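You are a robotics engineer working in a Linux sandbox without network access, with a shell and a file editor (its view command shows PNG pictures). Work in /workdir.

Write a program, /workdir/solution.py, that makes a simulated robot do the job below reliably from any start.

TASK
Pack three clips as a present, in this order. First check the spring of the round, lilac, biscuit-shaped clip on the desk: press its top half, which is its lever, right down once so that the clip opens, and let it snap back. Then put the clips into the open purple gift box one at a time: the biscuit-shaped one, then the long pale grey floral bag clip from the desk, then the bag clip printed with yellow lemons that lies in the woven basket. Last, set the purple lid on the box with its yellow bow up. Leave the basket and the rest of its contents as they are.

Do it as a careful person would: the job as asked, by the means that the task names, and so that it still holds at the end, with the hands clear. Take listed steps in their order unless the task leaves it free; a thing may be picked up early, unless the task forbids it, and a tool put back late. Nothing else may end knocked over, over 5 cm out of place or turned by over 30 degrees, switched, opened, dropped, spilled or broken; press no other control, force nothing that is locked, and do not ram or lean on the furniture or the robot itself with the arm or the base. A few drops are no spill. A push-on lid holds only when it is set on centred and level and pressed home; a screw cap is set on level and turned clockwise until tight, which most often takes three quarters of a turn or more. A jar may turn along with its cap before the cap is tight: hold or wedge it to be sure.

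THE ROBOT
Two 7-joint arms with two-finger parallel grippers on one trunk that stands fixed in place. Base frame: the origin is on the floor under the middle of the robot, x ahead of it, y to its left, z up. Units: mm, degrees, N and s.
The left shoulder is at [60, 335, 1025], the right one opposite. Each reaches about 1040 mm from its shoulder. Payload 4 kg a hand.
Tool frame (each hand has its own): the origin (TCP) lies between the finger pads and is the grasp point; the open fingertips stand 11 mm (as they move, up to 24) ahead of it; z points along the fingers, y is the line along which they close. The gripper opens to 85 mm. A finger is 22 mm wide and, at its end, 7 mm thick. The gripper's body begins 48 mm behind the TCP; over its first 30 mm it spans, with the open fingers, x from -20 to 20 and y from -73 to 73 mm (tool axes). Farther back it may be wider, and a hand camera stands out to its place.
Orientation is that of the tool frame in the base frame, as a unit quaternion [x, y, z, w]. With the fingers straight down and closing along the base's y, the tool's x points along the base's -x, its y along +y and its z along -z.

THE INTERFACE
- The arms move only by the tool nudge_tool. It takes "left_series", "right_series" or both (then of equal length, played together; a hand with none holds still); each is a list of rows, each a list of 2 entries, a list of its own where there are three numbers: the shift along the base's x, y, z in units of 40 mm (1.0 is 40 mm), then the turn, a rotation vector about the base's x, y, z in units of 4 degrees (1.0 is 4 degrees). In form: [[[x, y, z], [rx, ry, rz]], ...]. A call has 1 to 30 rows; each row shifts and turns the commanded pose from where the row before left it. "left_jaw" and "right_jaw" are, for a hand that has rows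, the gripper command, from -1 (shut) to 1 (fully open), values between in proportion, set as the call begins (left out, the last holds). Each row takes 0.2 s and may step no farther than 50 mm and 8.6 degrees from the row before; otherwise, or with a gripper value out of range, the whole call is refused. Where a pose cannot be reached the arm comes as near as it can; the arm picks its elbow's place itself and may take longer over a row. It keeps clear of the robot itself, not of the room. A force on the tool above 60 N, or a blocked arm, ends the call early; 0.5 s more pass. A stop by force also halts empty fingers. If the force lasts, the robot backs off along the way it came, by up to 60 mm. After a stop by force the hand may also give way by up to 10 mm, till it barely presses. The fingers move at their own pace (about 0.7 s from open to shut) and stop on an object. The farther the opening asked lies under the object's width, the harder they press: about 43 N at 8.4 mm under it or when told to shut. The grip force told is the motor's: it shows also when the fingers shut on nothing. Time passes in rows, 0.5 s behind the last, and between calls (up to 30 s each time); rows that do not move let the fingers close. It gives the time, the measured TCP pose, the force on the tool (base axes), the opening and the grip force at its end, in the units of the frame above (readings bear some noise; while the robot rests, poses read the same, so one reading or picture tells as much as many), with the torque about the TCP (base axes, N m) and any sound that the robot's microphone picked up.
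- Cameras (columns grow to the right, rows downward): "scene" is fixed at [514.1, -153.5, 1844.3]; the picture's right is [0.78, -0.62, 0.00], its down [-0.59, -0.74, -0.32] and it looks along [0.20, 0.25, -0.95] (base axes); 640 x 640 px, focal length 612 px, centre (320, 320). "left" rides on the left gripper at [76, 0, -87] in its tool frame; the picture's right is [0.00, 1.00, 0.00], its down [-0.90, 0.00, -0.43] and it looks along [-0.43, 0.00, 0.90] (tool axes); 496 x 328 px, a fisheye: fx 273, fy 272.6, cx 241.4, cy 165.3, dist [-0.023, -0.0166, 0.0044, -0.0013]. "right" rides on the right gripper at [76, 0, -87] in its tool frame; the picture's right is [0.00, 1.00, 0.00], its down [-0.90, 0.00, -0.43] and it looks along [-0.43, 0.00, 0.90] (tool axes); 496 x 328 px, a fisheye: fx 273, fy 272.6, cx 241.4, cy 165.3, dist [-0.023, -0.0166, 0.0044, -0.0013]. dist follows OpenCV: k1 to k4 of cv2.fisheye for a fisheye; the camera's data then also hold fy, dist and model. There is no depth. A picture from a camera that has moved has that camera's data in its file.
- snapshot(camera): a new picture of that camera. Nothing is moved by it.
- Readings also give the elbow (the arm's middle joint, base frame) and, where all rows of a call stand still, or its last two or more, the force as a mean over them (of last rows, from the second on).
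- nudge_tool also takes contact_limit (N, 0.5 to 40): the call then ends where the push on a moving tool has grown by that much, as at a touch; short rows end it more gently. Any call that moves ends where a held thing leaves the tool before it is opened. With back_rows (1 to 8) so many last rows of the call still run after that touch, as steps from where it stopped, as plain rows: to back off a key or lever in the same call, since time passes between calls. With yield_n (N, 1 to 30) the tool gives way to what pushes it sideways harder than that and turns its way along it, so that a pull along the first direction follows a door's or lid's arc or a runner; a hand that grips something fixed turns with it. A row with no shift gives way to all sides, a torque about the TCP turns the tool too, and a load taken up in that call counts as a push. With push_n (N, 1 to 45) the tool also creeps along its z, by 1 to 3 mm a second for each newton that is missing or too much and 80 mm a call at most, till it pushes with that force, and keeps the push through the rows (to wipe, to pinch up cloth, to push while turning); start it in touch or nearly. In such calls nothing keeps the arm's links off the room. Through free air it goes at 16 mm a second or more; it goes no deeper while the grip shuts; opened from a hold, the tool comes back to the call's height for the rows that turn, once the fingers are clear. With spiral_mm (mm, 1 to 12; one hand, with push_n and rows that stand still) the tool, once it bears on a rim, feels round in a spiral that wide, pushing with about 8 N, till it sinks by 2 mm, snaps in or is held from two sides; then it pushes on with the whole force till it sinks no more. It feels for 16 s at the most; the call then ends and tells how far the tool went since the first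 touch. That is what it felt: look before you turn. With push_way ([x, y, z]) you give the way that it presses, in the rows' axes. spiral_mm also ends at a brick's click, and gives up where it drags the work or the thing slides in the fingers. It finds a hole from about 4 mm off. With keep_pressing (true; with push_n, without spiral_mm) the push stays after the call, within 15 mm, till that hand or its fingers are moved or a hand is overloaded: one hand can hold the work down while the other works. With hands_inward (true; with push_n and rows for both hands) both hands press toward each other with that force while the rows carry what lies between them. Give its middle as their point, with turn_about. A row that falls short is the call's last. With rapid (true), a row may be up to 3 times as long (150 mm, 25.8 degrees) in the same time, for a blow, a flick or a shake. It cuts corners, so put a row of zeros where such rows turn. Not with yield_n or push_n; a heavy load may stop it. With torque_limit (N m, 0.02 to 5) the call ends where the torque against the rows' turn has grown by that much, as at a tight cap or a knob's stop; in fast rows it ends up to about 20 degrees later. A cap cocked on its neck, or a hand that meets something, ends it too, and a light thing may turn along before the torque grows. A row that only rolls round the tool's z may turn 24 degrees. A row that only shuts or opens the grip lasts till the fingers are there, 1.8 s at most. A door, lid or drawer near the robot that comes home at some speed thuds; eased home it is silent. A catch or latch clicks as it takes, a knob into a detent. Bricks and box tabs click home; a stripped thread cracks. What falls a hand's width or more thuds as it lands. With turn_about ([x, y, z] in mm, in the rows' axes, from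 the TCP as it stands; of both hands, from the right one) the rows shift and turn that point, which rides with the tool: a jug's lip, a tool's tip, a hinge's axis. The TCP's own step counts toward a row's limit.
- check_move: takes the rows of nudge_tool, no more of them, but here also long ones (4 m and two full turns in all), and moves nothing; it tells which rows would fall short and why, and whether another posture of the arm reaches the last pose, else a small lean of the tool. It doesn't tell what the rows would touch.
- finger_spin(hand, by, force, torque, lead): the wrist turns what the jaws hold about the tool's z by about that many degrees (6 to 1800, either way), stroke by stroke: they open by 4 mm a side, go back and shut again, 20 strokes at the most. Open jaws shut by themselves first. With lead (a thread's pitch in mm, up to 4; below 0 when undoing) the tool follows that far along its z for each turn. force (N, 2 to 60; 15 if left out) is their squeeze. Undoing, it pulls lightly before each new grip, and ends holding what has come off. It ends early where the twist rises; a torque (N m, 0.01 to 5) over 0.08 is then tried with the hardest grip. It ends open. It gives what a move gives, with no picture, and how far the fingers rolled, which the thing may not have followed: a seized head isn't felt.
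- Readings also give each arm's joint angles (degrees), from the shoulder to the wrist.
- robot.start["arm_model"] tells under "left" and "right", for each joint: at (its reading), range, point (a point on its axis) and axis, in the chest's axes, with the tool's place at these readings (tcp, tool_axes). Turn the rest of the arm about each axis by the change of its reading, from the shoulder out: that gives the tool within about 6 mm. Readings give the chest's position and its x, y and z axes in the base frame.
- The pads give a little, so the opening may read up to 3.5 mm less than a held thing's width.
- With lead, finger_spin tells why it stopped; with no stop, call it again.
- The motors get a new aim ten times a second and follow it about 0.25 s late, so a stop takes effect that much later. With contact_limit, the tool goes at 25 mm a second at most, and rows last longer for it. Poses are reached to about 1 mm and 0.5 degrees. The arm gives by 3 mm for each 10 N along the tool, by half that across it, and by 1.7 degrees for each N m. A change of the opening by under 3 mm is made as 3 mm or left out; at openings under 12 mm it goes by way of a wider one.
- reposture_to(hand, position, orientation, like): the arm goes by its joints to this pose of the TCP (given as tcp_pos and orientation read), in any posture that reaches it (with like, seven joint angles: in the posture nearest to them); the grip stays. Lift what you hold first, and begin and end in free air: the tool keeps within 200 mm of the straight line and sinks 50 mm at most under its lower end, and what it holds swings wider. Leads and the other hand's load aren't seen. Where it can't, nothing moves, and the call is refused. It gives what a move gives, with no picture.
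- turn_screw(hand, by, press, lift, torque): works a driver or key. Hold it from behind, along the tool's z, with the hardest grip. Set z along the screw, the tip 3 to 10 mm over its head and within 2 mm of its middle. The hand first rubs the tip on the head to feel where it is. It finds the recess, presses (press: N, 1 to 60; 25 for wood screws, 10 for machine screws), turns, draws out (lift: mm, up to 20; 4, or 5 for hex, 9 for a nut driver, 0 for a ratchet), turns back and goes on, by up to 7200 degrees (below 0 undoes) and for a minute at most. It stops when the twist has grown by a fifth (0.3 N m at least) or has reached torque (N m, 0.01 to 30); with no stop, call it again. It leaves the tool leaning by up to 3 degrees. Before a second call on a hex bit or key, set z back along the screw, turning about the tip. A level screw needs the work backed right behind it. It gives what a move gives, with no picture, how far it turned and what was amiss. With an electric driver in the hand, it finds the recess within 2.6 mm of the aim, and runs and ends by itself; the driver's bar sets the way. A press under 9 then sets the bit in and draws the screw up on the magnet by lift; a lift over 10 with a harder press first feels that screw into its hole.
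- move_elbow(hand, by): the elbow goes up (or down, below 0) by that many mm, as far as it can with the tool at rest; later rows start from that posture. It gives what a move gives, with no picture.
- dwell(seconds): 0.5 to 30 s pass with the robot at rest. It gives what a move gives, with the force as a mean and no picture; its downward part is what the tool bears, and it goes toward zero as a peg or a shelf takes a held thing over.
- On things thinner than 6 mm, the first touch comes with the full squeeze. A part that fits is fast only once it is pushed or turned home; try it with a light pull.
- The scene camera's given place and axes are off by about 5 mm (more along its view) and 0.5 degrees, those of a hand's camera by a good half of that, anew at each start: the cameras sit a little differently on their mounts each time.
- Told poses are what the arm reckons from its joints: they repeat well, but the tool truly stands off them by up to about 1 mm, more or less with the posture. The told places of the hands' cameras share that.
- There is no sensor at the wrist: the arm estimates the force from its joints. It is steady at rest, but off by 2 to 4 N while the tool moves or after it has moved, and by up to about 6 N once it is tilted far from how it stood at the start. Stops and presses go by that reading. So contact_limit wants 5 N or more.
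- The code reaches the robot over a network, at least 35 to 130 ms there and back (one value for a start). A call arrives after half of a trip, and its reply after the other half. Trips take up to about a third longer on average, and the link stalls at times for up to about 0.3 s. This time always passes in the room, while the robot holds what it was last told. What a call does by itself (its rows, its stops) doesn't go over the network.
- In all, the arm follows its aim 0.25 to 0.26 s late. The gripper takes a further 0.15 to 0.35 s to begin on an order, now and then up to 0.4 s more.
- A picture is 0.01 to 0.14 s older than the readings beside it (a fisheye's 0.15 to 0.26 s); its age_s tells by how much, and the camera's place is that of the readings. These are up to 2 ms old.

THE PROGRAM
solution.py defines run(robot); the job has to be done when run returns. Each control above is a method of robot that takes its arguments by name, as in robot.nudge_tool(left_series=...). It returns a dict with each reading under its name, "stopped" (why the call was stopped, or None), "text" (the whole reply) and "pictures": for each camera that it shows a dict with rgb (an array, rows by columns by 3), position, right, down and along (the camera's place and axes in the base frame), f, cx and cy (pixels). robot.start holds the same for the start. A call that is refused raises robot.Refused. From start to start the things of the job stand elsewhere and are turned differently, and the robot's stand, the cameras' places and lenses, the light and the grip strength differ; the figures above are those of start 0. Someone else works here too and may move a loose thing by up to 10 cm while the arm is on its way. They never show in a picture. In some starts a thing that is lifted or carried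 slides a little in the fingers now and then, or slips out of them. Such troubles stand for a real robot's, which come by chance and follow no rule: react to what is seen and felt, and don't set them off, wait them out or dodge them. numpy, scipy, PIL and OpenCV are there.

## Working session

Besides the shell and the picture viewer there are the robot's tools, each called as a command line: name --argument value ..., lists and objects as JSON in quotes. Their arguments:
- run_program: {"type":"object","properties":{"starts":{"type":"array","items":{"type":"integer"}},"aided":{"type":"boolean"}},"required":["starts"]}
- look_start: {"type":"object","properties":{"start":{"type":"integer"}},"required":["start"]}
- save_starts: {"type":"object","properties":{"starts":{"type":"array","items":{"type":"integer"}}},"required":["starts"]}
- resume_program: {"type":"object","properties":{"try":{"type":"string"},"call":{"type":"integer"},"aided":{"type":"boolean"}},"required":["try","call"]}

Start 0 reads:
clock: 0.0
left_tcp_pos: [434.4, 150.5, 1104.4]
left_orientation: [0.0, 1.0, 0.0, 0.0]
left_contact_force: [0.0, 0.0, 0.0]
left_ft_torque: [0.0, 0.0, 0.0]
left_finger_gap: 85.1
left_grasp_force: 0.0
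left_joint angles: [0.5, 17.1, -35.1, 78.6, 9.8, 87.2, 145.1]
left_elbow: [181.1, 335.1, 1428.0]
right_tcp_pos: [430.7, -159.8, 1076.4]
right_orientation: [0.0, 1.0, 0.001, 0.0]
right_contact_force: [0.0, 0.0, 0.0]
right_ft_torque: [0.0, 0.0, 0.0]
right_finger_gap: 85.1
right_grasp_force: 0.1
right_joint angles: [-9.2, 19.0, -47.1, 84.4, 13.8, 82.6, 141.9]
right_elbow: [189.0, -358.0, 1424.0]
chest position: [-0.1, -0.2, 1024.9]
chest axes: [[1.0, 0.0, 0.0], [0.0, 1.0, 0.0], [0.0, 0.0, 1.0]]
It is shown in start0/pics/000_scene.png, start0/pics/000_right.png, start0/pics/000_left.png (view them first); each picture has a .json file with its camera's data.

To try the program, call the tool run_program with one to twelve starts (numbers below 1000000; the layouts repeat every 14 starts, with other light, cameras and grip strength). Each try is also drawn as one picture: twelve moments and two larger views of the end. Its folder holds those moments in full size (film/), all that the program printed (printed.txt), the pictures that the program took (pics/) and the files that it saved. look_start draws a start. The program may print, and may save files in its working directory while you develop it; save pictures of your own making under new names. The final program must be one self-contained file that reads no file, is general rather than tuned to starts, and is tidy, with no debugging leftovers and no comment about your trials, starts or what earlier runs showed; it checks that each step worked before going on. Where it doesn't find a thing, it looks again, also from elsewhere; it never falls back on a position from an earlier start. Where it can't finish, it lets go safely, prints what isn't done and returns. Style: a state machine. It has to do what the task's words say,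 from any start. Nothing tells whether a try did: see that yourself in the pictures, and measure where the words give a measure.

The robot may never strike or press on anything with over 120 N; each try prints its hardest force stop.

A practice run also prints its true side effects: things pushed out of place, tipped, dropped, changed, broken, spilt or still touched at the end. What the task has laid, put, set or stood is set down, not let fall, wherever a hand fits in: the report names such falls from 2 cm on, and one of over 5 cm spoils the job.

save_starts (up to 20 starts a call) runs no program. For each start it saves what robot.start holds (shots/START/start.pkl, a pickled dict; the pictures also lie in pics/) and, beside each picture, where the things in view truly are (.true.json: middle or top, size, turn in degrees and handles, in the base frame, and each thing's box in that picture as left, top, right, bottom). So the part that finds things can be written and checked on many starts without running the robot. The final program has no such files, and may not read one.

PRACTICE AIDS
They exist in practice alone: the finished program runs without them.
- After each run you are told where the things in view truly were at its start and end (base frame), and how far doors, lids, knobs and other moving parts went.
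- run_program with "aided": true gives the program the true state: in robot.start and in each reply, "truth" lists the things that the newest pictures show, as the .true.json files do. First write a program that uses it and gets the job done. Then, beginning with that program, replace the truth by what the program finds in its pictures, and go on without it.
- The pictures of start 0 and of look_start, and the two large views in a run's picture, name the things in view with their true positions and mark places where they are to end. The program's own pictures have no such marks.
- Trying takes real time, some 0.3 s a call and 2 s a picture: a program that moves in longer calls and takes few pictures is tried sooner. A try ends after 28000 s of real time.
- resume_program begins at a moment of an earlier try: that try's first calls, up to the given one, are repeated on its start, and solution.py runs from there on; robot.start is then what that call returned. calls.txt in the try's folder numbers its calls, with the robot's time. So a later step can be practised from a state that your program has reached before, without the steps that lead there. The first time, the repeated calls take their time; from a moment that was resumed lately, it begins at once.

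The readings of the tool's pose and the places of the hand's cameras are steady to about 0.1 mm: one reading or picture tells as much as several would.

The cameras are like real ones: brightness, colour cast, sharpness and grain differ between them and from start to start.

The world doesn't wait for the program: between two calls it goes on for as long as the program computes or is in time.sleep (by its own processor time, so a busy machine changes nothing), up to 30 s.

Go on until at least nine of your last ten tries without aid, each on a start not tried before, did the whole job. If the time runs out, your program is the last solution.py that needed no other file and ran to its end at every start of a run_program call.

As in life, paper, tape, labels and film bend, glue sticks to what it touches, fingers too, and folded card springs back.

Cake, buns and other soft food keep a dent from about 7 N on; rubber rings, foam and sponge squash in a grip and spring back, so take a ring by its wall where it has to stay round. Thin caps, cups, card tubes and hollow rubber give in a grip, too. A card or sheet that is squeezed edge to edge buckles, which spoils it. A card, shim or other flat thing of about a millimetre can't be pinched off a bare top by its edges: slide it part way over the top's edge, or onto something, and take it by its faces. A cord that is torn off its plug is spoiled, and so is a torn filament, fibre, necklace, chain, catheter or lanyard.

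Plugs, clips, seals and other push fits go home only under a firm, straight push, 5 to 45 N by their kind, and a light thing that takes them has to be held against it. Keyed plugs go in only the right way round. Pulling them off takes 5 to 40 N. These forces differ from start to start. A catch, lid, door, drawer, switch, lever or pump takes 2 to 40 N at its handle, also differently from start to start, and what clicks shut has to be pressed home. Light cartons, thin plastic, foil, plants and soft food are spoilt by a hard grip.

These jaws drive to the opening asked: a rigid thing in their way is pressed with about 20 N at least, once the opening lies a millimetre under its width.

```bash
cd /workdir; ls -laR . | head -50; cat start0/pics/*.json; nproc; free -g; python3 -V; python3 -c "import cv2, scipy, numpy; print(cv2.__version__, scipy.__version__, numpy.__version__)"
```

```text
.:
total 16
drwxr-xr-x  4 agent agent 4096 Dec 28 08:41 .
drwxr-xr-x 22 root  root  4096 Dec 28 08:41 ..
drwxr-xr-x  2 agent agent 4096 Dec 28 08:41 pics
drwxr-xr-x  3 agent agent 4096 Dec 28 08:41 start0

./pics:
total 8
drwxr-xr-x 2 agent agent 4096 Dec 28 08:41 .
drwxr-xr-x 4 agent agent 4096 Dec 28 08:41 ..

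./start0:
total 12
drwxr-xr-x 3 agent agent 4096 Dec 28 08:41 .
drwxr-xr-x 4 agent agent 4096 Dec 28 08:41 ..
drwxr-xr-x 2 agent agent 4096 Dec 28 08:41 pics

./start0/pics:
total 1228
drwxr-xr-x 2 agent agent   4096 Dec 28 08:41 .
drwxr-xr-x 3 agent agent   4096 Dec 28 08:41 ..
-rw-r--r-- 1 agent agent    271 Jan  1  1970 000_left.json
-rw-r--r-- 1 agent agent 231359 Jan  1  1970 000_left.png
-rw-r--r-- 1 agent agent    271 Jan  1  1970 000_right.json
-rw-r--r-- 1 agent agent 217148 Jan  1  1970 000_right.png
-rw-r--r-- 1 agent agent    194 Jan  1  1970 000_scene.json
-rw-r--r-- 1 agent agent 779022 Jan  1  1970 000_scene.png
{"position": [358.4, 150.6, 1191.4], "right": [-0.0011, 1.0, -0.0002], "down": [0.9019, 0.0011, 0.4321], "along": [0.4321, 0.0003, -0.9019], "f": 273.0, "cx": 241.4, "cy": 165.3, "fy": 272.6, "dist": [-0.023, -0.0166, 0.0044, -0.0013], "model": "fisheye", "age_s": 0.231}{"position": [354.6, -159.9, 1162.9], "right": [-0.0019, 1.0, 0.0014], "down": [0.9017, 0.0011, 0.4323], "along": [0.4323, 0.0021, -0.9017], "f": 273.0, "cx": 241.4, "cy": 165.3, "fy": 272.6, "dist": [-0.023, -0.0166, 0.0044, -0.0013], "model": "fisheye", "age_s": 0.213}{"position": [514.1, -153.5, 1844.3], "right": [0.7838, -0.621, 0.0], "down": [-0.589, -0.7434, -0.317], "along": [0.1968, 0.2484, -0.9484], "f": 611.6, "cx": 320.0, "cy": 320.0, "age_s": 0.087}2
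               total        used        free      shared  buff/cache   available
Mem:               3           0           3           0           0           3
Swap:              0           0           0
Python 3.13.15
4.12.0 1.16.1 2.3.5
```

View /workdir/start0/pics/000_scene.png

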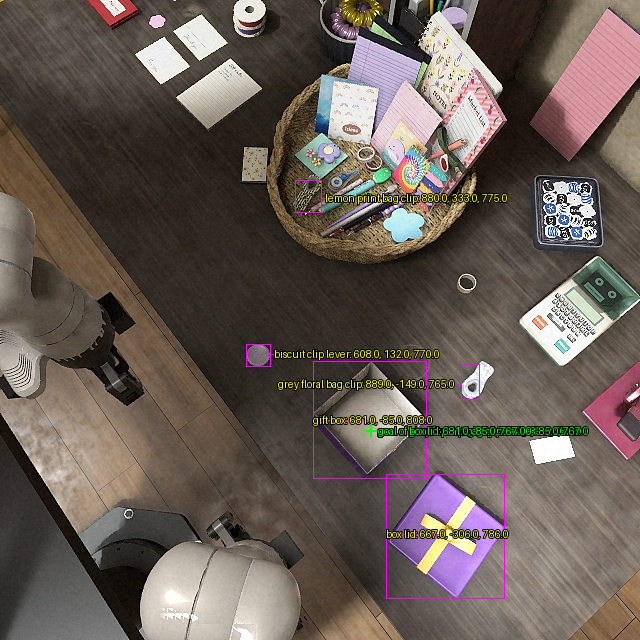

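View /workdir/start0/pics/000_right.png

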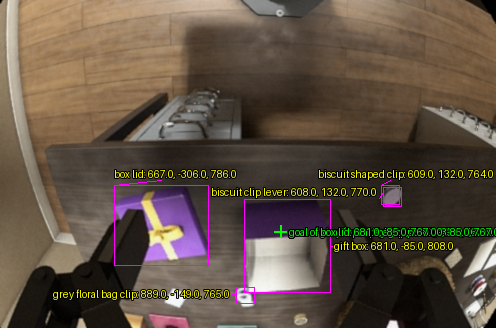

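View /workdir/start0/pics/000_left.png

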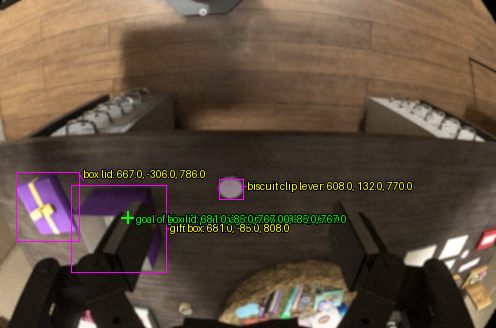

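save_starts --starts '[0,1,2,3,4,5,6,7,8,9,10,11,12,13,14,15,16,17,18,19]'

```text
shots/0: start.pkl, pics/000_scene.true.json, pics/000_right.true.json, pics/000_left.true.json
shots/1: start.pkl, pics/000_scene.true.json, pics/000_right.true.json, pics/000_left.true.json
shots/2: start.pkl, pics/000_scene.true.json, pics/000_right.true.json, pics/000_left.true.json
shots/3: start.pkl, pics/000_scene.true.json, pics/000_right.true.json, pics/000_left.true.json
shots/4: start.pkl, pics/000_scene.true.json, pics/000_right.true.json, pics/000_left.true.json
shots/5: start.pkl, pics/000_scene.true.json, pics/000_right.true.json, pics/000_left.true.json
shots/6: start.pkl, pics/000_scene.true.json, pics/000_right.true.json, pics/000_left.true.json
shots/7: start.pkl, pics/000_scene.true.json, pics/000_right.true.json, pics/000_left.true.json
shots/8: start.pkl, pics/000_scene.true.json, pics/000_right.true.json, pics/000_left.true.json
shots/9: start.pkl, pics/000_scene.true.json, pics/000_right.true.json, pics/000_left.true.json
shots/10: start.pkl, pics/000_scene.true.json, pics/000_right.true.json, pics/000_left.true.json
shots/11: start.pkl, pics/000_scene.true.json, pics/000_right.true.json, pics/000_left.true.json
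shots/12: start.pkl, pics/000_scene.true.json, pics/000_right.true.json, pics/000_left.true.json
shots/13: start.pkl, pics/000_scene.true.json, pics/000_right.true.json, pics/000_left.true.json
shots/14: start.pkl, pics/000_scene.true.json, pics/000_right.true.json, pics/000_left.true.json
shots/15: start.pkl, pics/000_scene.true.json, pics/000_right.true.json, pics/000_left.true.json
shots/16: start.pkl, pics/000_scene.true.json, pics/000_right.true.json, pics/000_left.true.json
shots/17: start.pkl, pics/000_scene.true.json, pics/000_right.true.json, pics/000_left.true.json
shots/18: start.pkl, pics/000_scene.true.json, pics/000_right.true.json, pics/000_left.true.json
shots/19: start.pkl, pics/000_scene.true.json, pics/000_right.true.json, pics/000_left.true.json
```

```bash
cd /workdir; ls -R shots/0; for c in scene left right; do cat shots/0/pics/000_$c.true.json; echo; done; python3 -c "
import pickle
d=pickle.load(open('shots/0/start.pkl','rb'))
for k,v in d.items():
    if k=='pictures':
        for c,p in v.items(): print(c,{a:(b.shape if a=='rgb' else b) for a,b in p.items()})
    else: print(k,':',v)
"
```

```text
shots/0:
pics
start.pkl

shots/0/pics:
000_left.json
000_left.png
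000_left.true.json
000_right.json
000_right.png
000_right.true.json
000_scene.json
000_scene.png
000_scene.true.json
{"time_s": 0.0, "things": [{"name": "biscuit clip lever", "centre": [608.0, 132.0, 770.0], "moves": "turns", "axis": [0.41, -0.91, 0.0], "pivot": [608.0, 132.0, 767.0], "now": -0.0, "shut_open": [0.0, 16.0], "box": [246, 344, 270, 366]}, {"name": "biscuit shaped clip", "centre": [609.0, 132.0, 764.0], "size": [41.0, 41.0, 8.0], "yaw": 114.0, "tilt": 0, "foot_top_z": [760.0, 768.0]}, {"name": "gift box", "centre": [681.0, -85.0, 808.0], "size": [131.0, 131.0, 97.0], "yaw": 3.0, "tilt": 0, "foot_top_z": [760.0, 857.0], "box": [313, 361, 426, 478]}, {"name": "grey floral bag clip", "centre": [889.0, -149.0, 765.0], "size": [34.0, 75.0, 11.0], "yaw": 103.0, "tilt": 0, "foot_top_z": [760.0, 771.0], "box": [461, 364, 479, 399]}, {"name": "lemon print bag clip", "centre": [880.0, 333.0, 775.0], "size": [34.0, 75.0, 11.0], "yaw": -69.0, "tilt": 0, "foot_top_z": [769.0, 780.0], "box": [295, 180, 321, 212]}, {"name": "box lid", "centre": [667.0, -306.0, 786.0], "size": [139.0, 139.0, 52.0], "yaw": -77.0, "tilt": 0, "foot_top_z": [760.0, 812.0], "box": [386, 474, 504, 598]}]}
{"time_s": 0.0, "things": [{"name": "biscuit clip lever", "centre": [608.0, 132.0, 770.0], "moves": "turns", "axis": [0.41, -0.91, 0.0], "pivot": [608.0, 132.0, 767.0], "now": -0.0, "shut_open": [0.0, 16.0], "box": [219, 179, 243, 199]}, {"name": "biscuit shaped clip", "centre": [609.0, 132.0, 764.0], "size": [41.0, 41.0, 8.0], "yaw": 114.0, "tilt": 0, "foot_top_z": [760.0, 768.0]}, {"name": "gift box", "centre": [681.0, -85.0, 808.0], "size": [131.0, 131.0, 97.0], "yaw": 3.0, "tilt": 0, "foot_top_z": [760.0, 857.0], "box": [71, 185, 166, 272]}, {"name": "grey floral bag clip", "centre": [889.0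, -149.0, 765.0], "size": [34.0, 75.0, 11.0], "yaw": 103.0, "tilt": 0, "foot_top_z": [760.0, 771.0]}, {"name": "lemon print bag clip", "centre": [880.0, 333.0, 775.0], "size": [34.0, 75.0, 11.0], "yaw": -69.0, "tilt": 0, "foot_top_z": [769.0, 780.0]}, {"name": "box lid", "centre": [667.0, -306.0, 786.0], "size": [139.0, 139.0, 52.0], "yaw": -77.0, "tilt": 0, "foot_top_z": [760.0, 812.0], "box": [16, 172, 79, 241]}]}
{"time_s": 0.0, "things": [{"name": "biscuit clip lever", "centre": [608.0, 132.0, 770.0], "moves": "turns", "axis": [0.41, -0.91, 0.0], "pivot": [608.0, 132.0, 767.0], "now": -0.0, "shut_open": [0.0, 16.0], "box": [383, 187, 401, 206]}, {"name": "biscuit shaped clip", "centre": [609.0, 132.0, 764.0], "size": [41.0, 41.0, 8.0], "yaw": 114.0, "tilt": 0, "foot_top_z": [760.0, 768.0], "box": [381, 185, 399, 204]}, {"name": "gift box", "centre": [681.0, -85.0, 808.0], "size": [131.0, 131.0, 97.0], "yaw": 3.0, "tilt": 0, "foot_top_z": [760.0, 857.0], "box": [244, 199, 330, 292]}, {"name": "grey floral bag clip", "centre": [889.0, -149.0, 765.0], "size": [34.0, 75.0, 11.0], "yaw": 103.0, "tilt": 0, "foot_top_z": [760.0, 771.0], "box": [236, 287, 254, 303]}, {"name": "lemon print bag clip", "centre": [880.0, 333.0, 775.0], "size": [34.0, 75.0, 11.0], "yaw": -69.0, "tilt": 0, "foot_top_z": [769.0, 780.0]}, {"name": "box lid", "centre": [667.0, -306.0, 786.0], "size": [139.0, 139.0, 52.0], "yaw": -77.0, "tilt": 0, "foot_top_z": [760.0, 812.0], "box": [114, 185, 208, 265]}]}
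stopped : None
text : clock: 0.0
left_tcp_pos: [434.4, 150.5, 1104.4]
left_orientation: [0.0, 1.0, 0.0, 0.0]
left_contact_force: [0.0, 0.0, 0.0]
left_ft_torque: [0.0, 0.0, 0.0]
left_finger_gap: 85.1
left_grasp_force: 0.0
left_joint angles: [0.5, 17.1, -35.1, 78.6, 9.8, 87.2, 145.1]
left_elbow: [181.1, 335.1, 1428.0]
right_tcp_pos: [430.7, -159.8, 1076.4]
right_orientation: [0.0, 1.0, 0.001, 0.0]
right_contact_force: [0.0, 0.0, 0.0]
right_ft_torque: [0.0, 0.0, 0.0]
right_finger_gap: 85.1
right_grasp_force: 0.1
right_joint angles: [-9.2, 19.0, -47.1, 84.4, 13.8, 82.6, 141.9]
right_elbow: [189.0, -358.0, 1424.0]
chest position: [-0.1, -0.2, 1024.9]
chest axes: [[1.0, 0.0, 0.0], [0.0, 1.0, 0.0], [0.0, 0.0, 1.0]]
clock : 0.0
left_tcp_pos : [434.4, 150.5, 1104.4]
left_orientation : [0.0, 1.0, 0.0, 0.0]
left_contact_force : [0.0, 0.0, 0.0]
left_ft_torque : [0.0, 0.0, 0.0]
left_finger_gap : 85.1
left_grasp_force : 0.0
left_joint angles : [0.5, 17.1, -35.1, 78.6, 9.8, 87.2, 145.1]
left_elbow : [181.1, 335.1, 1428.0]
right_tcp_pos : [430.7, -159.8, 1076.4]
right_orientation : [0.0, 1.0, 0.001, 0.0]
right_contact_force : [0.0, 0.0, 0.0]
right_ft_torque : [0.0, 0.0, 0.0]
right_finger_gap : 85.1
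right_grasp_force : 0.1
right_joint angles : [-9.2, 19.0, -47.1, 84.4, 13.8, 82.6, 141.9]
right_elbow : [189.0, -358.0, 1424.0]
chest position : [-0.1, -0.2, 1024.9]
chest axes : [[1.0, 0.0, 0.0], [0.0, 1.0, 0.0], [0.0, 0.0, 1.0]]
scene {'position': array([ 514.1, -153.5, 1844.3]), 'right': array([ 0.7838, -0.621 ,  0.    ]), 'down': array([-0.589 , -0.7434, -0.317 ]), 'along': array([ 0.1968,  0.2484, -0.9484]), 'f': 611.6, 'cx': 320.0, 'cy': 320.0, 'age_s': 0.087, 'rgb': (640, 640, 3)}
right {'position': array([ 354.6, -159.9, 1162.9]), 'right': array([-0.0019,  1.    ,  0.0014]), 'down': array([0.9017, 0.0011, 0.4323]), 'along': array([ 0.4323,  0.0021, -0.9017]), 'f': 273.0, 'cx': 241.4, 'cy': 165.3, 'fy': 272.6, 'dist': array([-0.023 , -0.0166,  0.0044, -0.0013]), 'model': 'fisheye', 'age_s': 0.213, 'rgb': (328, 496, 3)}
left {'position': array([ 358.4,  150.6, 1191.4]), 'right': array([-1.1e-03,  1.0e+00, -2.0e-04]), 'down': array([0.9019, 0.0011, 0.4321]), 'along': array([ 4.321e-01,  3.000e-04, -9.019e-01]), 'f': 273.0, 'cx': 241.4, 'cy': 165.3, 'fy': 272.6, 'dist': array([-0.023 , -0.0166,  0.0044, -0.0013]), 'model': 'fisheye', 'age_s': 0.231, 'rgb': (328, 496, 3)}
arm_model : {'left': {'at': [0.55, 17.14, -35.09, 78.65, 9.78, 87.24, 145.11], 'range': [[-175.0, 175.0], [-126.0, 126.0], [-175.0, 175.0], [2.0, 145.0], [-175.0, 175.0], [-117.0, 117.0], [-175.0, 175.0]], 'point': [[60.0, 330.0, -128.4], [60.1, 335.4, 0.0], [122.1, 341.2, 201.0], [180.6, 335.4, 403.2], [347.8, 211.1, 394.2], [434.4, 150.4, 389.0], [434.3, 150.3, 221.6]], 'axis': [[0.0, 0.0, -1.0], [0.0095, 1.0, 0.0], [0.2947, -0.0028, 0.9556], [0.5571, 0.813, -0.1694], [0.8192, -0.5715, -0.0483], [0.5722, 0.8201, 0.0003], [0.0, 0.0004, -1.0]], 'slides': [False, False, False, False, False, False, False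], 'tcp': [434.3, 150.4, 79.5], 'tool_axes': [[-1.0, 0.0002, 0.0], [0.0002, 1.0, 0.0004], [0.0, 0.0004, -1.0]]}, 'right': {'at': [-9.16, 18.96, -47.14, 84.35, 13.81, 82.63, 141.86], 'range': [[-175.0, 175.0], [-126.0, 126.0], [-175.0, 175.0], [2.0, 145.0], [-175.0, 175.0], [-117.0, 117.0], [-175.0, 175.0]], 'point': [[60.0, -330.0, -128.4], [59.1, -335.3, 0.0], [125.6, -352.5, 199.0], [189.4, -358.4, 399.5], [348.2, -225.6, 374.5], [430.7, -160.5, 361.1], [430.7, -160.0, 193.6]], 'axis': [[0.0, 0.0, 1.0], [0.1593, 0.9872, 0.0], [-0.3207, 0.0517, -0.9458], [-0.5761, 0.7819, 0.2381], [-0.7797, -0.6131, 0.1268], [-0.618, 0.7862, 0.0014], [-0.0003, -0.002, 1.0]], 'slides': [False, False, False, False, False, False, False], 'tcp': [430.7, -159.8, 51.6], 'tool_axes': [[-1.0, -0.0005, -0.0003], [-0.0005, 1.0, 0.002], [0.0003, 0.002, -1.0]]}}
```

```bash
cd /workdir; cat > show_truth.py <<'E'
import json,pickle,sys
for s in range(20):
    T={}
    for c in ['scene','left','right']:
        for t in json.load(open(f'shots/{s}/pics/000_{c}.true.json'))['things']: 
            T.setdefault(t['name'],t)
    d=pickle.load(open(f'shots/{s}/start.pkl','rb'))
    print('--',s,'cam',d['pictures']['scene']['position'],d['pictures']['scene']['along'],d['pictures']['scene']['f'],'L',d['left_tcp_pos'],'R',d['right_tcp_pos'], d['chest position'])
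    for n,t in T.items():
        print('   ',n,{k:v for k,v in t.items() if k not in('name','box','moves','now','tilt') or (k=='tilt' and v)})
E
python3 show_truth.py
```

```text
-- 0 cam [ 514.1 -153.5 1844.3] [ 0.1968  0.2484 -0.9484] 611.6 L [434.4, 150.5, 1104.4] R [430.7, -159.8, 1076.4] [-0.1, -0.2, 1024.9]
    biscuit clip lever {'centre': [608.0, 132.0, 770.0], 'axis': [0.41, -0.91, 0.0], 'pivot': [608.0, 132.0, 767.0], 'shut_open': [0.0, 16.0]}
    biscuit shaped clip {'centre': [609.0, 132.0, 764.0], 'size': [41.0, 41.0, 8.0], 'yaw': 114.0, 'foot_top_z': [760.0, 768.0]}
    gift box {'centre': [681.0, -85.0, 808.0], 'size': [131.0, 131.0, 97.0], 'yaw': 3.0, 'foot_top_z': [760.0, 857.0]}
    grey floral bag clip {'centre': [889.0, -149.0, 765.0], 'size': [34.0, 75.0, 11.0], 'yaw': 103.0, 'foot_top_z': [760.0, 771.0]}
    lemon print bag clip {'centre': [880.0, 333.0, 775.0], 'size': [34.0, 75.0, 11.0], 'yaw': -69.0, 'foot_top_z': [769.0, 780.0]}
    box lid {'centre': [667.0, -306.0, 786.0], 'size': [139.0, 139.0, 52.0], 'yaw': -77.0, 'foot_top_z': [760.0, 812.0]}
-- 1 cam [ 733.3  200.4 1818.5] [-0.1447 -0.1472 -0.9785] 616.8 L [411.3, 205.5, 1077.4] R [430.7, -161.6, 1133.9] [0.1, 0.1, 1024.7]
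    biscuit clip lever {'centre': [618.0, 125.0, 770.0], 'axis': [-0.63, 0.77, 0.0], 'pivot': [618.0, 126.0, 767.0], 'shut_open': [0.0, 16.0]}
    biscuit shaped clip {'centre': [617.0, 125.0, 764.0], 'size': [41.0, 41.0, 8.0], 'yaw': -51.0, 'foot_top_z': [760.0, 768.0]}
    gift box {'centre': [495.0, 35.0, 808.0], 'size': [131.0, 131.0, 97.0], 'yaw': -7.0, 'foot_top_z': [760.0, 857.0]}
    grey floral bag clip {'centre': [776.0, -86.0, 765.0], 'size': [34.0, 75.0, 11.0], 'yaw': -163.0, 'foot_top_z': [760.0, 771.0]}
    lemon print bag clip {'centre': [780.0, 333.0, 775.0], 'size': [34.0, 75.0, 11.0], 'yaw': -69.0, 'foot_top_z': [769.0, 780.0]}
    box lid {'centre': [571.0, -292.0, 786.0], 'size': [139.0, 139.0, 52.0], 'yaw': -166.0, 'foot_top_z': [760.0, 812.0]}
-- 2 cam [ 716.6  130.7 1916.3] [-0.059  -0.0958 -0.9937] 553.1 L [341.2, 158.8, 1169.8] R [432.6, -154.2, 1089.1] [-0.0, -0.0, 1024.9]
    biscuit clip lever {'centre': [714.0, 95.0, 770.0], 'axis': [-0.06, -1.0, 0.0], 'pivot': [714.0, 95.0, 767.0], 'shut_open': [0.0, 16.0]}
    gift box {'centre': [668.0, -56.0, 808.0], 'size': [131.0, 131.0, 97.0], 'yaw': 39.0, 'foot_top_z': [760.0, 857.0]}
    grey floral bag clip {'centre': [810.0, -78.0, 765.0], 'size': [34.0, 75.0, 11.0], 'yaw': -167.0, 'foot_top_z': [760.0, 771.0]}
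    lemon print bag clip {'centre': [880.0, 333.0, 775.0], 'size': [34.0, 75.0, 11.0], 'yaw': -69.0, 'foot_top_z': [769.0, 780.0]}
    box lid {'centre': [787.0, -449.0, 786.0], 'size': [139.0, 139.0, 52.0], 'yaw': -14.0, 'foot_top_z': [760.0, 812.0]}
-- 3 cam [ 851.6  -54.2 1787.3] [-0.3492  0.0656 -0.9347] 614.3 L [432.7, 155.5, 1082.9] R [411.8, -203.3, 1139.8] [-0.0, 0.2, 1024.7]
    biscuit clip lever {'centre': [487.0, 104.0, 770.0], 'axis': [-0.88, -0.47, 0.0], 'pivot': [487.0, 104.0, 767.0], 'shut_open': [0.0, 16.0]}
    biscuit shaped clip {'centre': [487.0, 103.0, 764.0], 'size': [41.0, 41.0, 8.0], 'yaw': 28.0, 'foot_top_z': [760.0, 768.0]}
    gift box {'centre': [574.0, -87.0, 808.0], 'size': [131.0, 131.0, 97.0], 'yaw': 5.0, 'foot_top_z': [760.0, 857.0]}
    grey floral bag clip {'centre': [742.0, -176.0, 765.0], 'size': [34.0, 75.0, 11.0], 'yaw': -124.0, 'foot_top_z': [760.0, 771.0]}
    lemon print bag clip {'centre': [780.0, 233.0, 775.0], 'size': [34.0, 75.0, 11.0], 'yaw': -69.0, 'foot_top_z': [769.0, 780.0]}
    box lid {'centre': [487.0, -324.0, 786.0], 'size': [139.0, 139.0, 52.0], 'yaw': -30.0, 'foot_top_z': [760.0, 812.0]}
-- 4 cam [ 868.2 -223.1 1771.1] [-0.2565  0.2868 -0.923 ] 545.1 L [413.3, 202.5, 1151.8] R [348.5, -141.3, 1176.7] [0.1, -0.1, 1024.8]
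    biscuit clip lever {'centre': [641.0, 159.0, 770.0], 'axis': [-0.71, 0.71, 0.0], 'pivot': [641.0, 160.0, 767.0], 'shut_open': [0.0, 16.0]}
    biscuit shaped clip {'centre': [640.0, 159.0, 764.0], 'size': [41.0, 41.0, 8.0], 'yaw': -45.0, 'foot_top_z': [760.0, 768.0]}
    gift box {'centre': [597.0, -5.0, 808.0], 'size': [131.0, 131.0, 97.0], 'yaw': 138.0, 'foot_top_z': [760.0, 857.0]}
    grey floral bag clip {'centre': [763.0, -39.0, 765.0], 'size': [34.0, 75.0, 11.0], 'yaw': 111.0, 'foot_top_z': [760.0, 771.0]}
    lemon print bag clip {'centre': [830.0, 283.0, 775.0], 'size': [34.0, 75.0, 11.0], 'yaw': -69.0, 'foot_top_z': [769.0, 780.0]}
    box lid {'centre': [670.0, -245.0, 786.0], 'size': [139.0, 139.0, 52.0], 'yaw': -143.0, 'foot_top_z': [760.0, 812.0]}
-- 5 cam [ 627.6 -205.9 1829.6] [-0.031   0.2256 -0.9737] 621.0 L [398.1, 230.4, 1174.5] R [358.4, -116.6, 1158.8] [-0.0, -0.1, 1024.8]
    biscuit clip lever {'centre': [683.0, 171.0, 770.0], 'axis': [0.73, 0.69, 0.0], 'pivot': [683.0, 171.0, 767.0], 'shut_open': [0.0, 16.0]}
    biscuit shaped clip {'centre': [682.0, 172.0, 764.0], 'size': [41.0, 41.0, 8.0], 'yaw': -137.0, 'foot_top_z': [760.0, 768.0]}
    gift box {'centre': [602.0, -22.0, 808.0], 'size': [131.0, 131.0, 97.0], 'yaw': -84.0, 'foot_top_z': [760.0, 857.0]}
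    lemon print bag clip {'centre': [830.0, 283.0, 775.0], 'size': [34.0, 75.0, 11.0], 'yaw': -69.0, 'foot_top_z': [769.0, 780.0]}
    box lid {'centre': [770.0, -263.0, 786.0], 'size': [139.0, 139.0, 52.0], 'yaw': 170.0, 'foot_top_z': [760.0, 812.0]}
-- 6 cam [1014.8 -145.2 1855.4] [-0.3777  0.1097 -0.9194] 515.8 L [428.2, 167.3, 1122.4] R [379.6, -260.5, 1139.5] [0.1, 0.0, 1024.7]
    biscuit clip lever {'centre': [665.0, 96.0, 770.0], 'axis': [-0.63, 0.78, 0.0], 'pivot': [665.0, 96.0, 767.0], 'shut_open': [0.0, 16.0]}
    biscuit shaped clip {'centre': [664.0, 96.0, 764.0], 'size': [41.0, 41.0, 8.0], 'yaw': -51.0, 'foot_top_z': [760.0, 768.0]}
    gift box {'centre': [707.0, -166.0, 808.0], 'size': [131.0, 131.0, 97.0], 'yaw': -107.0, 'foot_top_z': [760.0, 857.0]}
    grey floral bag clip {'centre': [848.0, -185.0, 765.0], 'size': [34.0, 75.0, 11.0], 'yaw': -26.0, 'foot_top_z': [760.0, 771.0]}
    lemon print bag clip {'centre': [880.0, 283.0, 775.0], 'size': [34.0, 75.0, 11.0], 'yaw': -69.0, 'foot_top_z': [769.0, 780.0]}
    box lid {'centre': [699.0, -495.0, 786.0], 'size': [139.0, 139.0, 52.0], 'yaw': 134.0, 'foot_top_z': [760.0, 812.0]}
-- 7 cam [ 798.    -3.6 1818.4] [-0.2735  0.1319 -0.9528] 598.9 L [417.1, 193.4, 1095.6] R [424.9, -173.9, 1130.8] [-0.1, 0.0, 1024.8]
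    biscuit clip lever {'centre': [487.0, 140.0, 770.0], 'axis': [-0.97, -0.22, 0.0], 'pivot': [487.0, 140.0, 767.0], 'shut_open': [0.0, 16.0]}
    biscuit shaped clip {'centre': [487.0, 139.0, 764.0], 'size': [41.0, 41.0, 8.0], 'yaw': 13.0, 'foot_top_z': [760.0, 768.0]}
    gift box {'centre': [534.0, -63.0, 808.0], 'size': [131.0, 131.0, 97.0], 'yaw': 80.0, 'foot_top_z': [760.0, 857.0]}
    grey floral bag clip {'centre': [684.0, -137.0, 765.0], 'size': [34.0, 75.0, 11.0], 'yaw': -103.0, 'foot_top_z': [760.0, 771.0]}
    lemon print bag clip {'centre': [780.0, 333.0, 775.0], 'size': [34.0, 75.0, 11.0], 'yaw': -69.0, 'foot_top_z': [769.0, 780.0]}
    box lid {'centre': [500.0, -260.0, 786.0], 'size': [139.0, 139.0, 52.0], 'yaw': 117.0, 'foot_top_z': [760.0, 812.0]}
    grey floral bag clip lever {'centre': [681.0, -137.0, 772.0], 'axis': [0.23, 0.97, 0.0], 'pivot': [680.0, -136.0, 771.0], 'shut_open': [0.0, 20.0]}
-- 8 cam [ 854.1 -320.1 1887. ] [-0.1099  0.2621 -0.9588] 451.1 L [429.9, 164.4, 1137.6] R [415.7, -196.2, 1130.6] [-0.0, 0.1, 1024.8]
    biscuit clip lever {'centre': [557.0, 115.0, 770.0], 'axis': [0.99, -0.16, 0.0], 'pivot': [557.0, 115.0, 767.0], 'shut_open': [0.0, 16.0]}
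    gift box {'centre': [541.0, -23.0, 808.0], 'size': [131.0, 131.0, 97.0], 'yaw': 166.0, 'foot_top_z': [760.0, 857.0]}
    grey floral bag clip {'centre': [804.0, -186.0, 765.0], 'size': [34.0, 75.0, 11.0], 'yaw': -142.0, 'foot_top_z': [760.0, 771.0]}
    lemon print bag clip {'centre': [830.0, 283.0, 775.0], 'size': [34.0, 75.0, 11.0], 'yaw': -69.0, 'foot_top_z': [769.0, 780.0]}
    box lid {'centre': [731.0, -527.0, 786.0], 'size': [139.0, 139.0, 52.0], 'yaw': 102.0, 'foot_top_z': [760.0, 812.0]}
-- 9 cam [8.0500e+02 1.4000e+00 1.8834e+03] [-0.1369 -0.0989 -0.9856] 569.0 L [371.1, 61.7, 1144.7] R [446.4, -310.3, 1115.3] [-0.0, -0.0, 1024.9]
    biscuit clip lever {'centre': [569.0, 25.0, 770.0], 'axis': [0.76, -0.65, 0.0], 'pivot': [568.0, 25.0, 767.0], 'shut_open': [0.0, 16.0]}
    gift box {'centre': [546.0, -128.0, 808.0], 'size': [131.0, 131.0, 97.0], 'yaw': -16.0, 'foot_top_z': [760.0, 857.0]}
    grey floral bag clip {'centre': [830.0, -219.0, 765.0], 'size': [34.0, 75.0, 11.0], 'yaw': 71.0, 'foot_top_z': [760.0, 771.0]}
    lemon print bag clip {'centre': [830.0, 233.0, 775.0], 'size': [34.0, 75.0, 11.0], 'yaw': -69.0, 'foot_top_z': [769.0, 780.0]}
    box lid {'centre': [731.0, -503.0, 786.0], 'size': [139.0, 139.0, 52.0], 'yaw': -142.0, 'foot_top_z': [760.0, 812.0]}
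-- 10 cam [ 704.2  -96.1 2060.6] [-0.0497  0.1526 -0.987 ] 452.0 L [337.2, 542.8, 1165.5] R [387.0, -247.5, 1164.0] [0.0, -0.1, 1025.0]
    biscuit clip lever {'centre': [715.0, 64.0, 770.0], 'axis': [-0.23, 0.97, 0.0], 'pivot': [715.0, 64.0, 767.0], 'shut_open': [0.0, 16.0]}
    biscuit shaped clip {'centre': [714.0, 64.0, 764.0], 'size': [41.0, 41.0, 8.0], 'yaw': -77.0, 'foot_top_z': [760.0, 768.0]}
    gift box {'centre': [661.0, -145.0, 808.0], 'size': [131.0, 131.0, 97.0], 'yaw': 97.0, 'foot_top_z': [760.0, 857.0]}
    grey floral bag clip {'centre': [803.0, -176.0, 765.0], 'size': [34.0, 75.0, 11.0], 'yaw': -60.0, 'foot_top_z': [760.0, 771.0]}
    box lid {'centre': [635.0, -462.0, 786.0], 'size': [139.0, 139.0, 52.0], 'yaw': 49.0, 'foot_top_z': [760.0, 812.0]}
-- 11 cam [ 665.8  275.1 1814.3] [-0.1222 -0.2668 -0.956 ] 595.5 L [355.2, 121.9, 1156.5] R [415.3, -195.8, 1083.0] [0.1, 0.1, 1025.0]
    biscuit clip lever {'centre': [685.0, 73.0, 770.0], 'axis': [0.25, -0.97, 0.0], 'pivot': [685.0, 73.0, 767.0], 'shut_open': [0.0, 16.0]}
    biscuit shaped clip {'centre': [686.0, 73.0, 764.0], 'size': [41.0, 41.0, 8.0], 'yaw': 104.0, 'foot_top_z': [760.0, 768.0]}
    gift box {'centre': [578.0, -40.0, 808.0], 'size': [131.0, 131.0, 97.0], 'yaw': 89.0, 'foot_top_z': [760.0, 857.0]}
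    grey floral bag clip {'centre': [762.0, -146.0, 765.0], 'size': [34.0, 75.0, 11.0], 'yaw': -160.0, 'foot_top_z': [760.0, 771.0]}
    box lid {'centre': [759.0, -377.0, 786.0], 'size': [139.0, 139.0, 52.0], 'yaw': 11.0, 'foot_top_z': [760.0, 813.0]}
-- 12 cam [ 788.6  -63.5 1889.6] [-0.1955  0.0699 -0.9782] 527.5 L [365.6, 87.0, 1158.9] R [395.8, -234.0, 1153.5] [-0.1, -0.1, 1024.8]
    biscuit clip lever {'centre': [733.0, -20.0, 770.0], 'axis': [0.61, -0.79, 0.0], 'pivot': [733.0, -20.0, 767.0], 'shut_open': [0.0, 16.0]}
    gift box {'centre': [600.0, -64.0, 808.0], 'size': [131.0, 131.0, 97.0], 'yaw': -123.0, 'foot_top_z': [760.0, 857.0]}
    grey floral bag clip {'centre': [785.0, -194.0, 765.0], 'size': [34.0, 75.0, 11.0], 'yaw': 64.0, 'foot_top_z': [760.0, 771.0]}
    lemon print bag clip {'centre': [880.0, 283.0, 775.0], 'size': [34.0, 75.0, 11.0], 'yaw': -69.0, 'foot_top_z': [769.0, 780.0]}
    box lid {'centre': [766.0, -425.0, 786.0], 'size': [139.0, 139.0, 52.0], 'yaw': 160.0, 'foot_top_z': [760.0, 812.0]}
-- 13 cam [ 670.1  -75.6 1824.1] [-0.0845  0.0743 -0.9936] 581.4 L [438.5, 137.7, 1132.5] R [426.5, -172.4, 1087.7] [0.0, 0.0, 1024.8]
    biscuit clip lever {'centre': [480.0, 102.0, 770.0], 'axis': [0.97, -0.24, 0.0], 'pivot': [480.0, 102.0, 767.0], 'shut_open': [0.0, 16.0]}
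    biscuit shaped clip {'centre': [480.0, 103.0, 764.0], 'size': [41.0, 41.0, 8.0], 'yaw': 166.0, 'foot_top_z': [760.0, 768.0]}
    gift box {'centre': [504.0, -31.0, 808.0], 'size': [131.0, 131.0, 97.0], 'yaw': -65.0, 'foot_top_z': [760.0, 857.0]}
    grey floral bag clip {'centre': [735.0, -217.0, 765.0], 'size': [34.0, 75.0, 11.0], 'yaw': 38.0, 'foot_top_z': [760.0, 771.0]}
    lemon print bag clip {'centre': [780.0, 233.0, 775.0], 'size': [34.0, 75.0, 11.0], 'yaw': -69.0, 'foot_top_z': [769.0, 780.0]}
    box lid {'centre': [500.0, -275.0, 786.0], 'size': [139.0, 139.0, 52.0], 'yaw': 39.0, 'foot_top_z': [760.0, 812.0]}
    grey floral bag clip lever {'centre': [736.0, -219.0, 772.0], 'axis': [-0.79, -0.61, 0.0], 'pivot': [737.0, -220.0, 771.0], 'shut_open': [0.0, 20.0]}
-- 14 cam [ 706.4  -76.4 1873.4] [ 0.0212  0.1186 -0.9927] 577.1 L [420.8, 184.8, 1072.8] R [350.3, -137.6, 1170.5] [0.0, 0.1, 1024.9]
    biscuit clip lever {'centre': [608.0, 132.0, 770.0], 'axis': [0.41, -0.91, 0.0], 'pivot': [608.0, 132.0, 767.0], 'shut_open': [0.0, 16.0]}
    biscuit shaped clip {'centre': [609.0, 132.0, 764.0], 'size': [41.0, 41.0, 8.0], 'yaw': 114.0, 'foot_top_z': [760.0, 768.0]}
    gift box {'centre': [681.0, -85.0, 808.0], 'size': [131.0, 131.0, 97.0], 'yaw': 3.0, 'foot_top_z': [760.0, 857.0]}
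    grey floral bag clip {'centre': [889.0, -149.0, 765.0], 'size': [34.0, 75.0, 11.0], 'yaw': 103.0, 'foot_top_z': [760.0, 771.0]}
    lemon print bag clip {'centre': [880.0, 333.0, 775.0], 'size': [34.0, 75.0, 11.0], 'yaw': -69.0, 'foot_top_z': [769.0, 780.0]}
    box lid {'centre': [667.0, -306.0, 786.0], 'size': [139.0, 139.0, 52.0], 'yaw': -77.0, 'foot_top_z': [760.0, 812.0]}
-- 15 cam [ 653.4   20.8 1858.7] [-0.1322  0.0802 -0.988 ] 550.4 L [419.5, 189.7, 1141.9] R [348.8, -138.9, 1156.9] [-0.2, 0.0, 1024.9]
    biscuit clip lever {'centre': [618.0, 125.0, 770.0], 'axis': [-0.63, 0.77, 0.0], 'pivot': [618.0, 126.0, 767.0], 'shut_open': [0.0, 16.0]}
    gift box {'centre': [495.0, 35.0, 808.0], 'size': [131.0, 131.0, 97.0], 'yaw': -7.0, 'foot_top_z': [760.0, 857.0]}
    grey floral bag clip {'centre': [776.0, -86.0, 765.0], 'size': [34.0, 75.0, 11.0], 'yaw': -163.0, 'foot_top_z': [760.0, 771.0]}
    lemon print bag clip {'centre': [780.0, 333.0, 775.0], 'size': [34.0, 75.0, 11.0], 'yaw': -69.0, 'foot_top_z': [769.0, 780.0]}
    box lid {'centre': [571.0, -292.0, 786.0], 'size': [139.0, 139.0, 52.0], 'yaw': -166.0, 'foot_top_z': [760.0, 812.0]}
-- 16 cam [ 779.8   68.9 1898.3] [-0.0397 -0.0887 -0.9953] 524.4 L [435.7, 148.1, 1079.0] R [433.3, -154.0, 1107.5] [0.0, -0.1, 1024.8]
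    biscuit clip lever {'centre': [714.0, 95.0, 770.0], 'axis': [-0.06, -1.0, 0.0], 'pivot': [714.0, 95.0, 767.0], 'shut_open': [0.0, 16.0]}
    biscuit shaped clip {'centre': [715.0, 95.0, 764.0], 'size': [41.0, 41.0, 8.0], 'yaw': 87.0, 'foot_top_z': [760.0, 768.0]}
    gift box {'centre': [668.0, -56.0, 808.0], 'size': [131.0, 131.0, 97.0], 'yaw': 39.0, 'foot_top_z': [760.0, 857.0]}
    grey floral bag clip {'centre': [810.0, -78.0, 765.0], 'size': [34.0, 75.0, 11.0], 'yaw': -167.0, 'foot_top_z': [760.0, 771.0]}
    lemon print bag clip {'centre': [880.0, 333.0, 775.0], 'size': [34.0, 75.0, 11.0], 'yaw': -69.0, 'foot_top_z': [769.0, 780.0]}
    box lid {'centre': [787.0, -449.0, 786.0], 'size': [139.0, 139.0, 52.0], 'yaw': -14.0, 'foot_top_z': [760.0, 812.0]}
-- 17 cam [ 677.4   36.8 1826. ] [-0.0957 -0.0604 -0.9936] 634.9 L [434.7, 149.9, 1146.7] R [424.0, -178.6, 1120.0] [-0.1, 0.0, 1024.8]
    biscuit clip lever {'centre': [487.0, 104.0, 770.0], 'axis': [-0.88, -0.47, 0.0], 'pivot': [487.0, 104.0, 767.0], 'shut_open': [0.0, 16.0]}
    biscuit shaped clip {'centre': [487.0, 103.0, 764.0], 'size': [41.0, 41.0, 8.0], 'yaw': 28.0, 'foot_top_z': [760.0, 768.0]}
    gift box {'centre': [574.0, -87.0, 808.0], 'size': [131.0, 131.0, 97.0], 'yaw': 5.0, 'foot_top_z': [760.0, 857.0]}
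    grey floral bag clip {'centre': [742.0, -176.0, 765.0], 'size': [34.0, 75.0, 11.0], 'yaw': -124.0, 'foot_top_z': [760.0, 771.0]}
    lemon print bag clip {'centre': [780.0, 233.0, 775.0], 'size': [34.0, 75.0, 11.0], 'yaw': -69.0, 'foot_top_z': [769.0, 780.0]}
    box lid {'centre': [487.0, -324.0, 786.0], 'size': [139.0, 139.0, 52.0], 'yaw': -30.0, 'foot_top_z': [760.0, 812.0]}
-- 18 cam [ 776.1  -78.7 1811. ] [-0.1686  0.175  -0.97  ] 563.5 L [397.5, 231.5, 1144.4] R [362.3, -100.9, 1166.1] [0.0, 0.1, 1024.9]
    biscuit clip lever {'centre': [641.0, 159.0, 770.0], 'axis': [-0.71, 0.71, 0.0], 'pivot': [641.0, 160.0, 767.0], 'shut_open': [0.0, 16.0]}
    gift box {'centre': [597.0, -5.0, 808.0], 'size': [131.0, 131.0, 97.0], 'yaw': 138.0, 'foot_top_z': [760.0, 857.0]}
    grey floral bag clip {'centre': [763.0, -39.0, 765.0], 'size': [34.0, 75.0, 11.0], 'yaw': 111.0, 'foot_top_z': [760.0, 771.0]}
    lemon print bag clip {'centre': [830.0, 283.0, 775.0], 'size': [34.0, 75.0, 11.0], 'yaw': -69.0, 'foot_top_z': [769.0, 780.0]}
    box lid {'centre': [670.0, -245.0, 786.0], 'size': [139.0, 139.0, 52.0], 'yaw': -143.0, 'foot_top_z': [760.0, 812.0]}
-- 19 cam [ 741.3 -282.1 1784.8] [-0.0739  0.293  -0.9532] 615.0 L [474.6, 266.8, 1077.5] R [434.9, -150.2, 1071.1] [0.1, 0.1, 1024.8]
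    biscuit clip lever {'centre': [683.0, 171.0, 770.0], 'axis': [0.73, 0.69, 0.0], 'pivot': [683.0, 171.0, 767.0], 'shut_open': [0.0, 16.0]}
    biscuit shaped clip {'centre': [682.0, 172.0, 764.0], 'size': [41.0, 41.0, 8.0], 'yaw': -137.0, 'foot_top_z': [760.0, 768.0]}
    gift box {'centre': [602.0, -22.0, 808.0], 'size': [131.0, 131.0, 97.0], 'yaw': -84.0, 'foot_top_z': [760.0, 857.0]}
    grey floral bag clip {'centre': [738.0, -80.0, 765.0], 'size': [34.0, 75.0, 11.0], 'yaw': -62.0, 'foot_top_z': [760.0, 771.0]}
    lemon print bag clip {'centre': [830.0, 283.0, 775.0], 'size': [34.0, 75.0, 11.0], 'yaw': -69.0, 'foot_top_z': [769.0, 780.0]}
    box lid {'centre': [770.0, -263.0, 786.0], 'size': [139.0, 139.0, 52.0], 'yaw': 170.0, 'foot_top_z': [760.0, 812.0]}
    grey floral bag clip lever {'centre': [735.0, -81.0, 772.0], 'axis': [-0.47, 0.88, 0.0], 'pivot': [734.0, -82.0, 771.0], 'shut_open': [0.0, 20.0]}
```

```bash
cd /workdir; mkdir -p tmp; python3 -c "
import pickle,numpy as np,cv2
ims=[pickle.load(open(f'shots/{s}/start.pkl','rb'))['pictures']['scene']['rgb'][:,:,::-1].copy() for s in range(20)]
for s,i in enumerate(ims): cv2.putText(i,str(s),(5,25),0,1,(0,255,0),2)
for k in range(5):
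    a=ims[4*k:4*k+4]
    cv2.imwrite(f'tmp/sheet{k}.png',np.vstack([np.hstack(a[:2]),np.hstack(a[2:])]))
"
```

```text
(no output)
```

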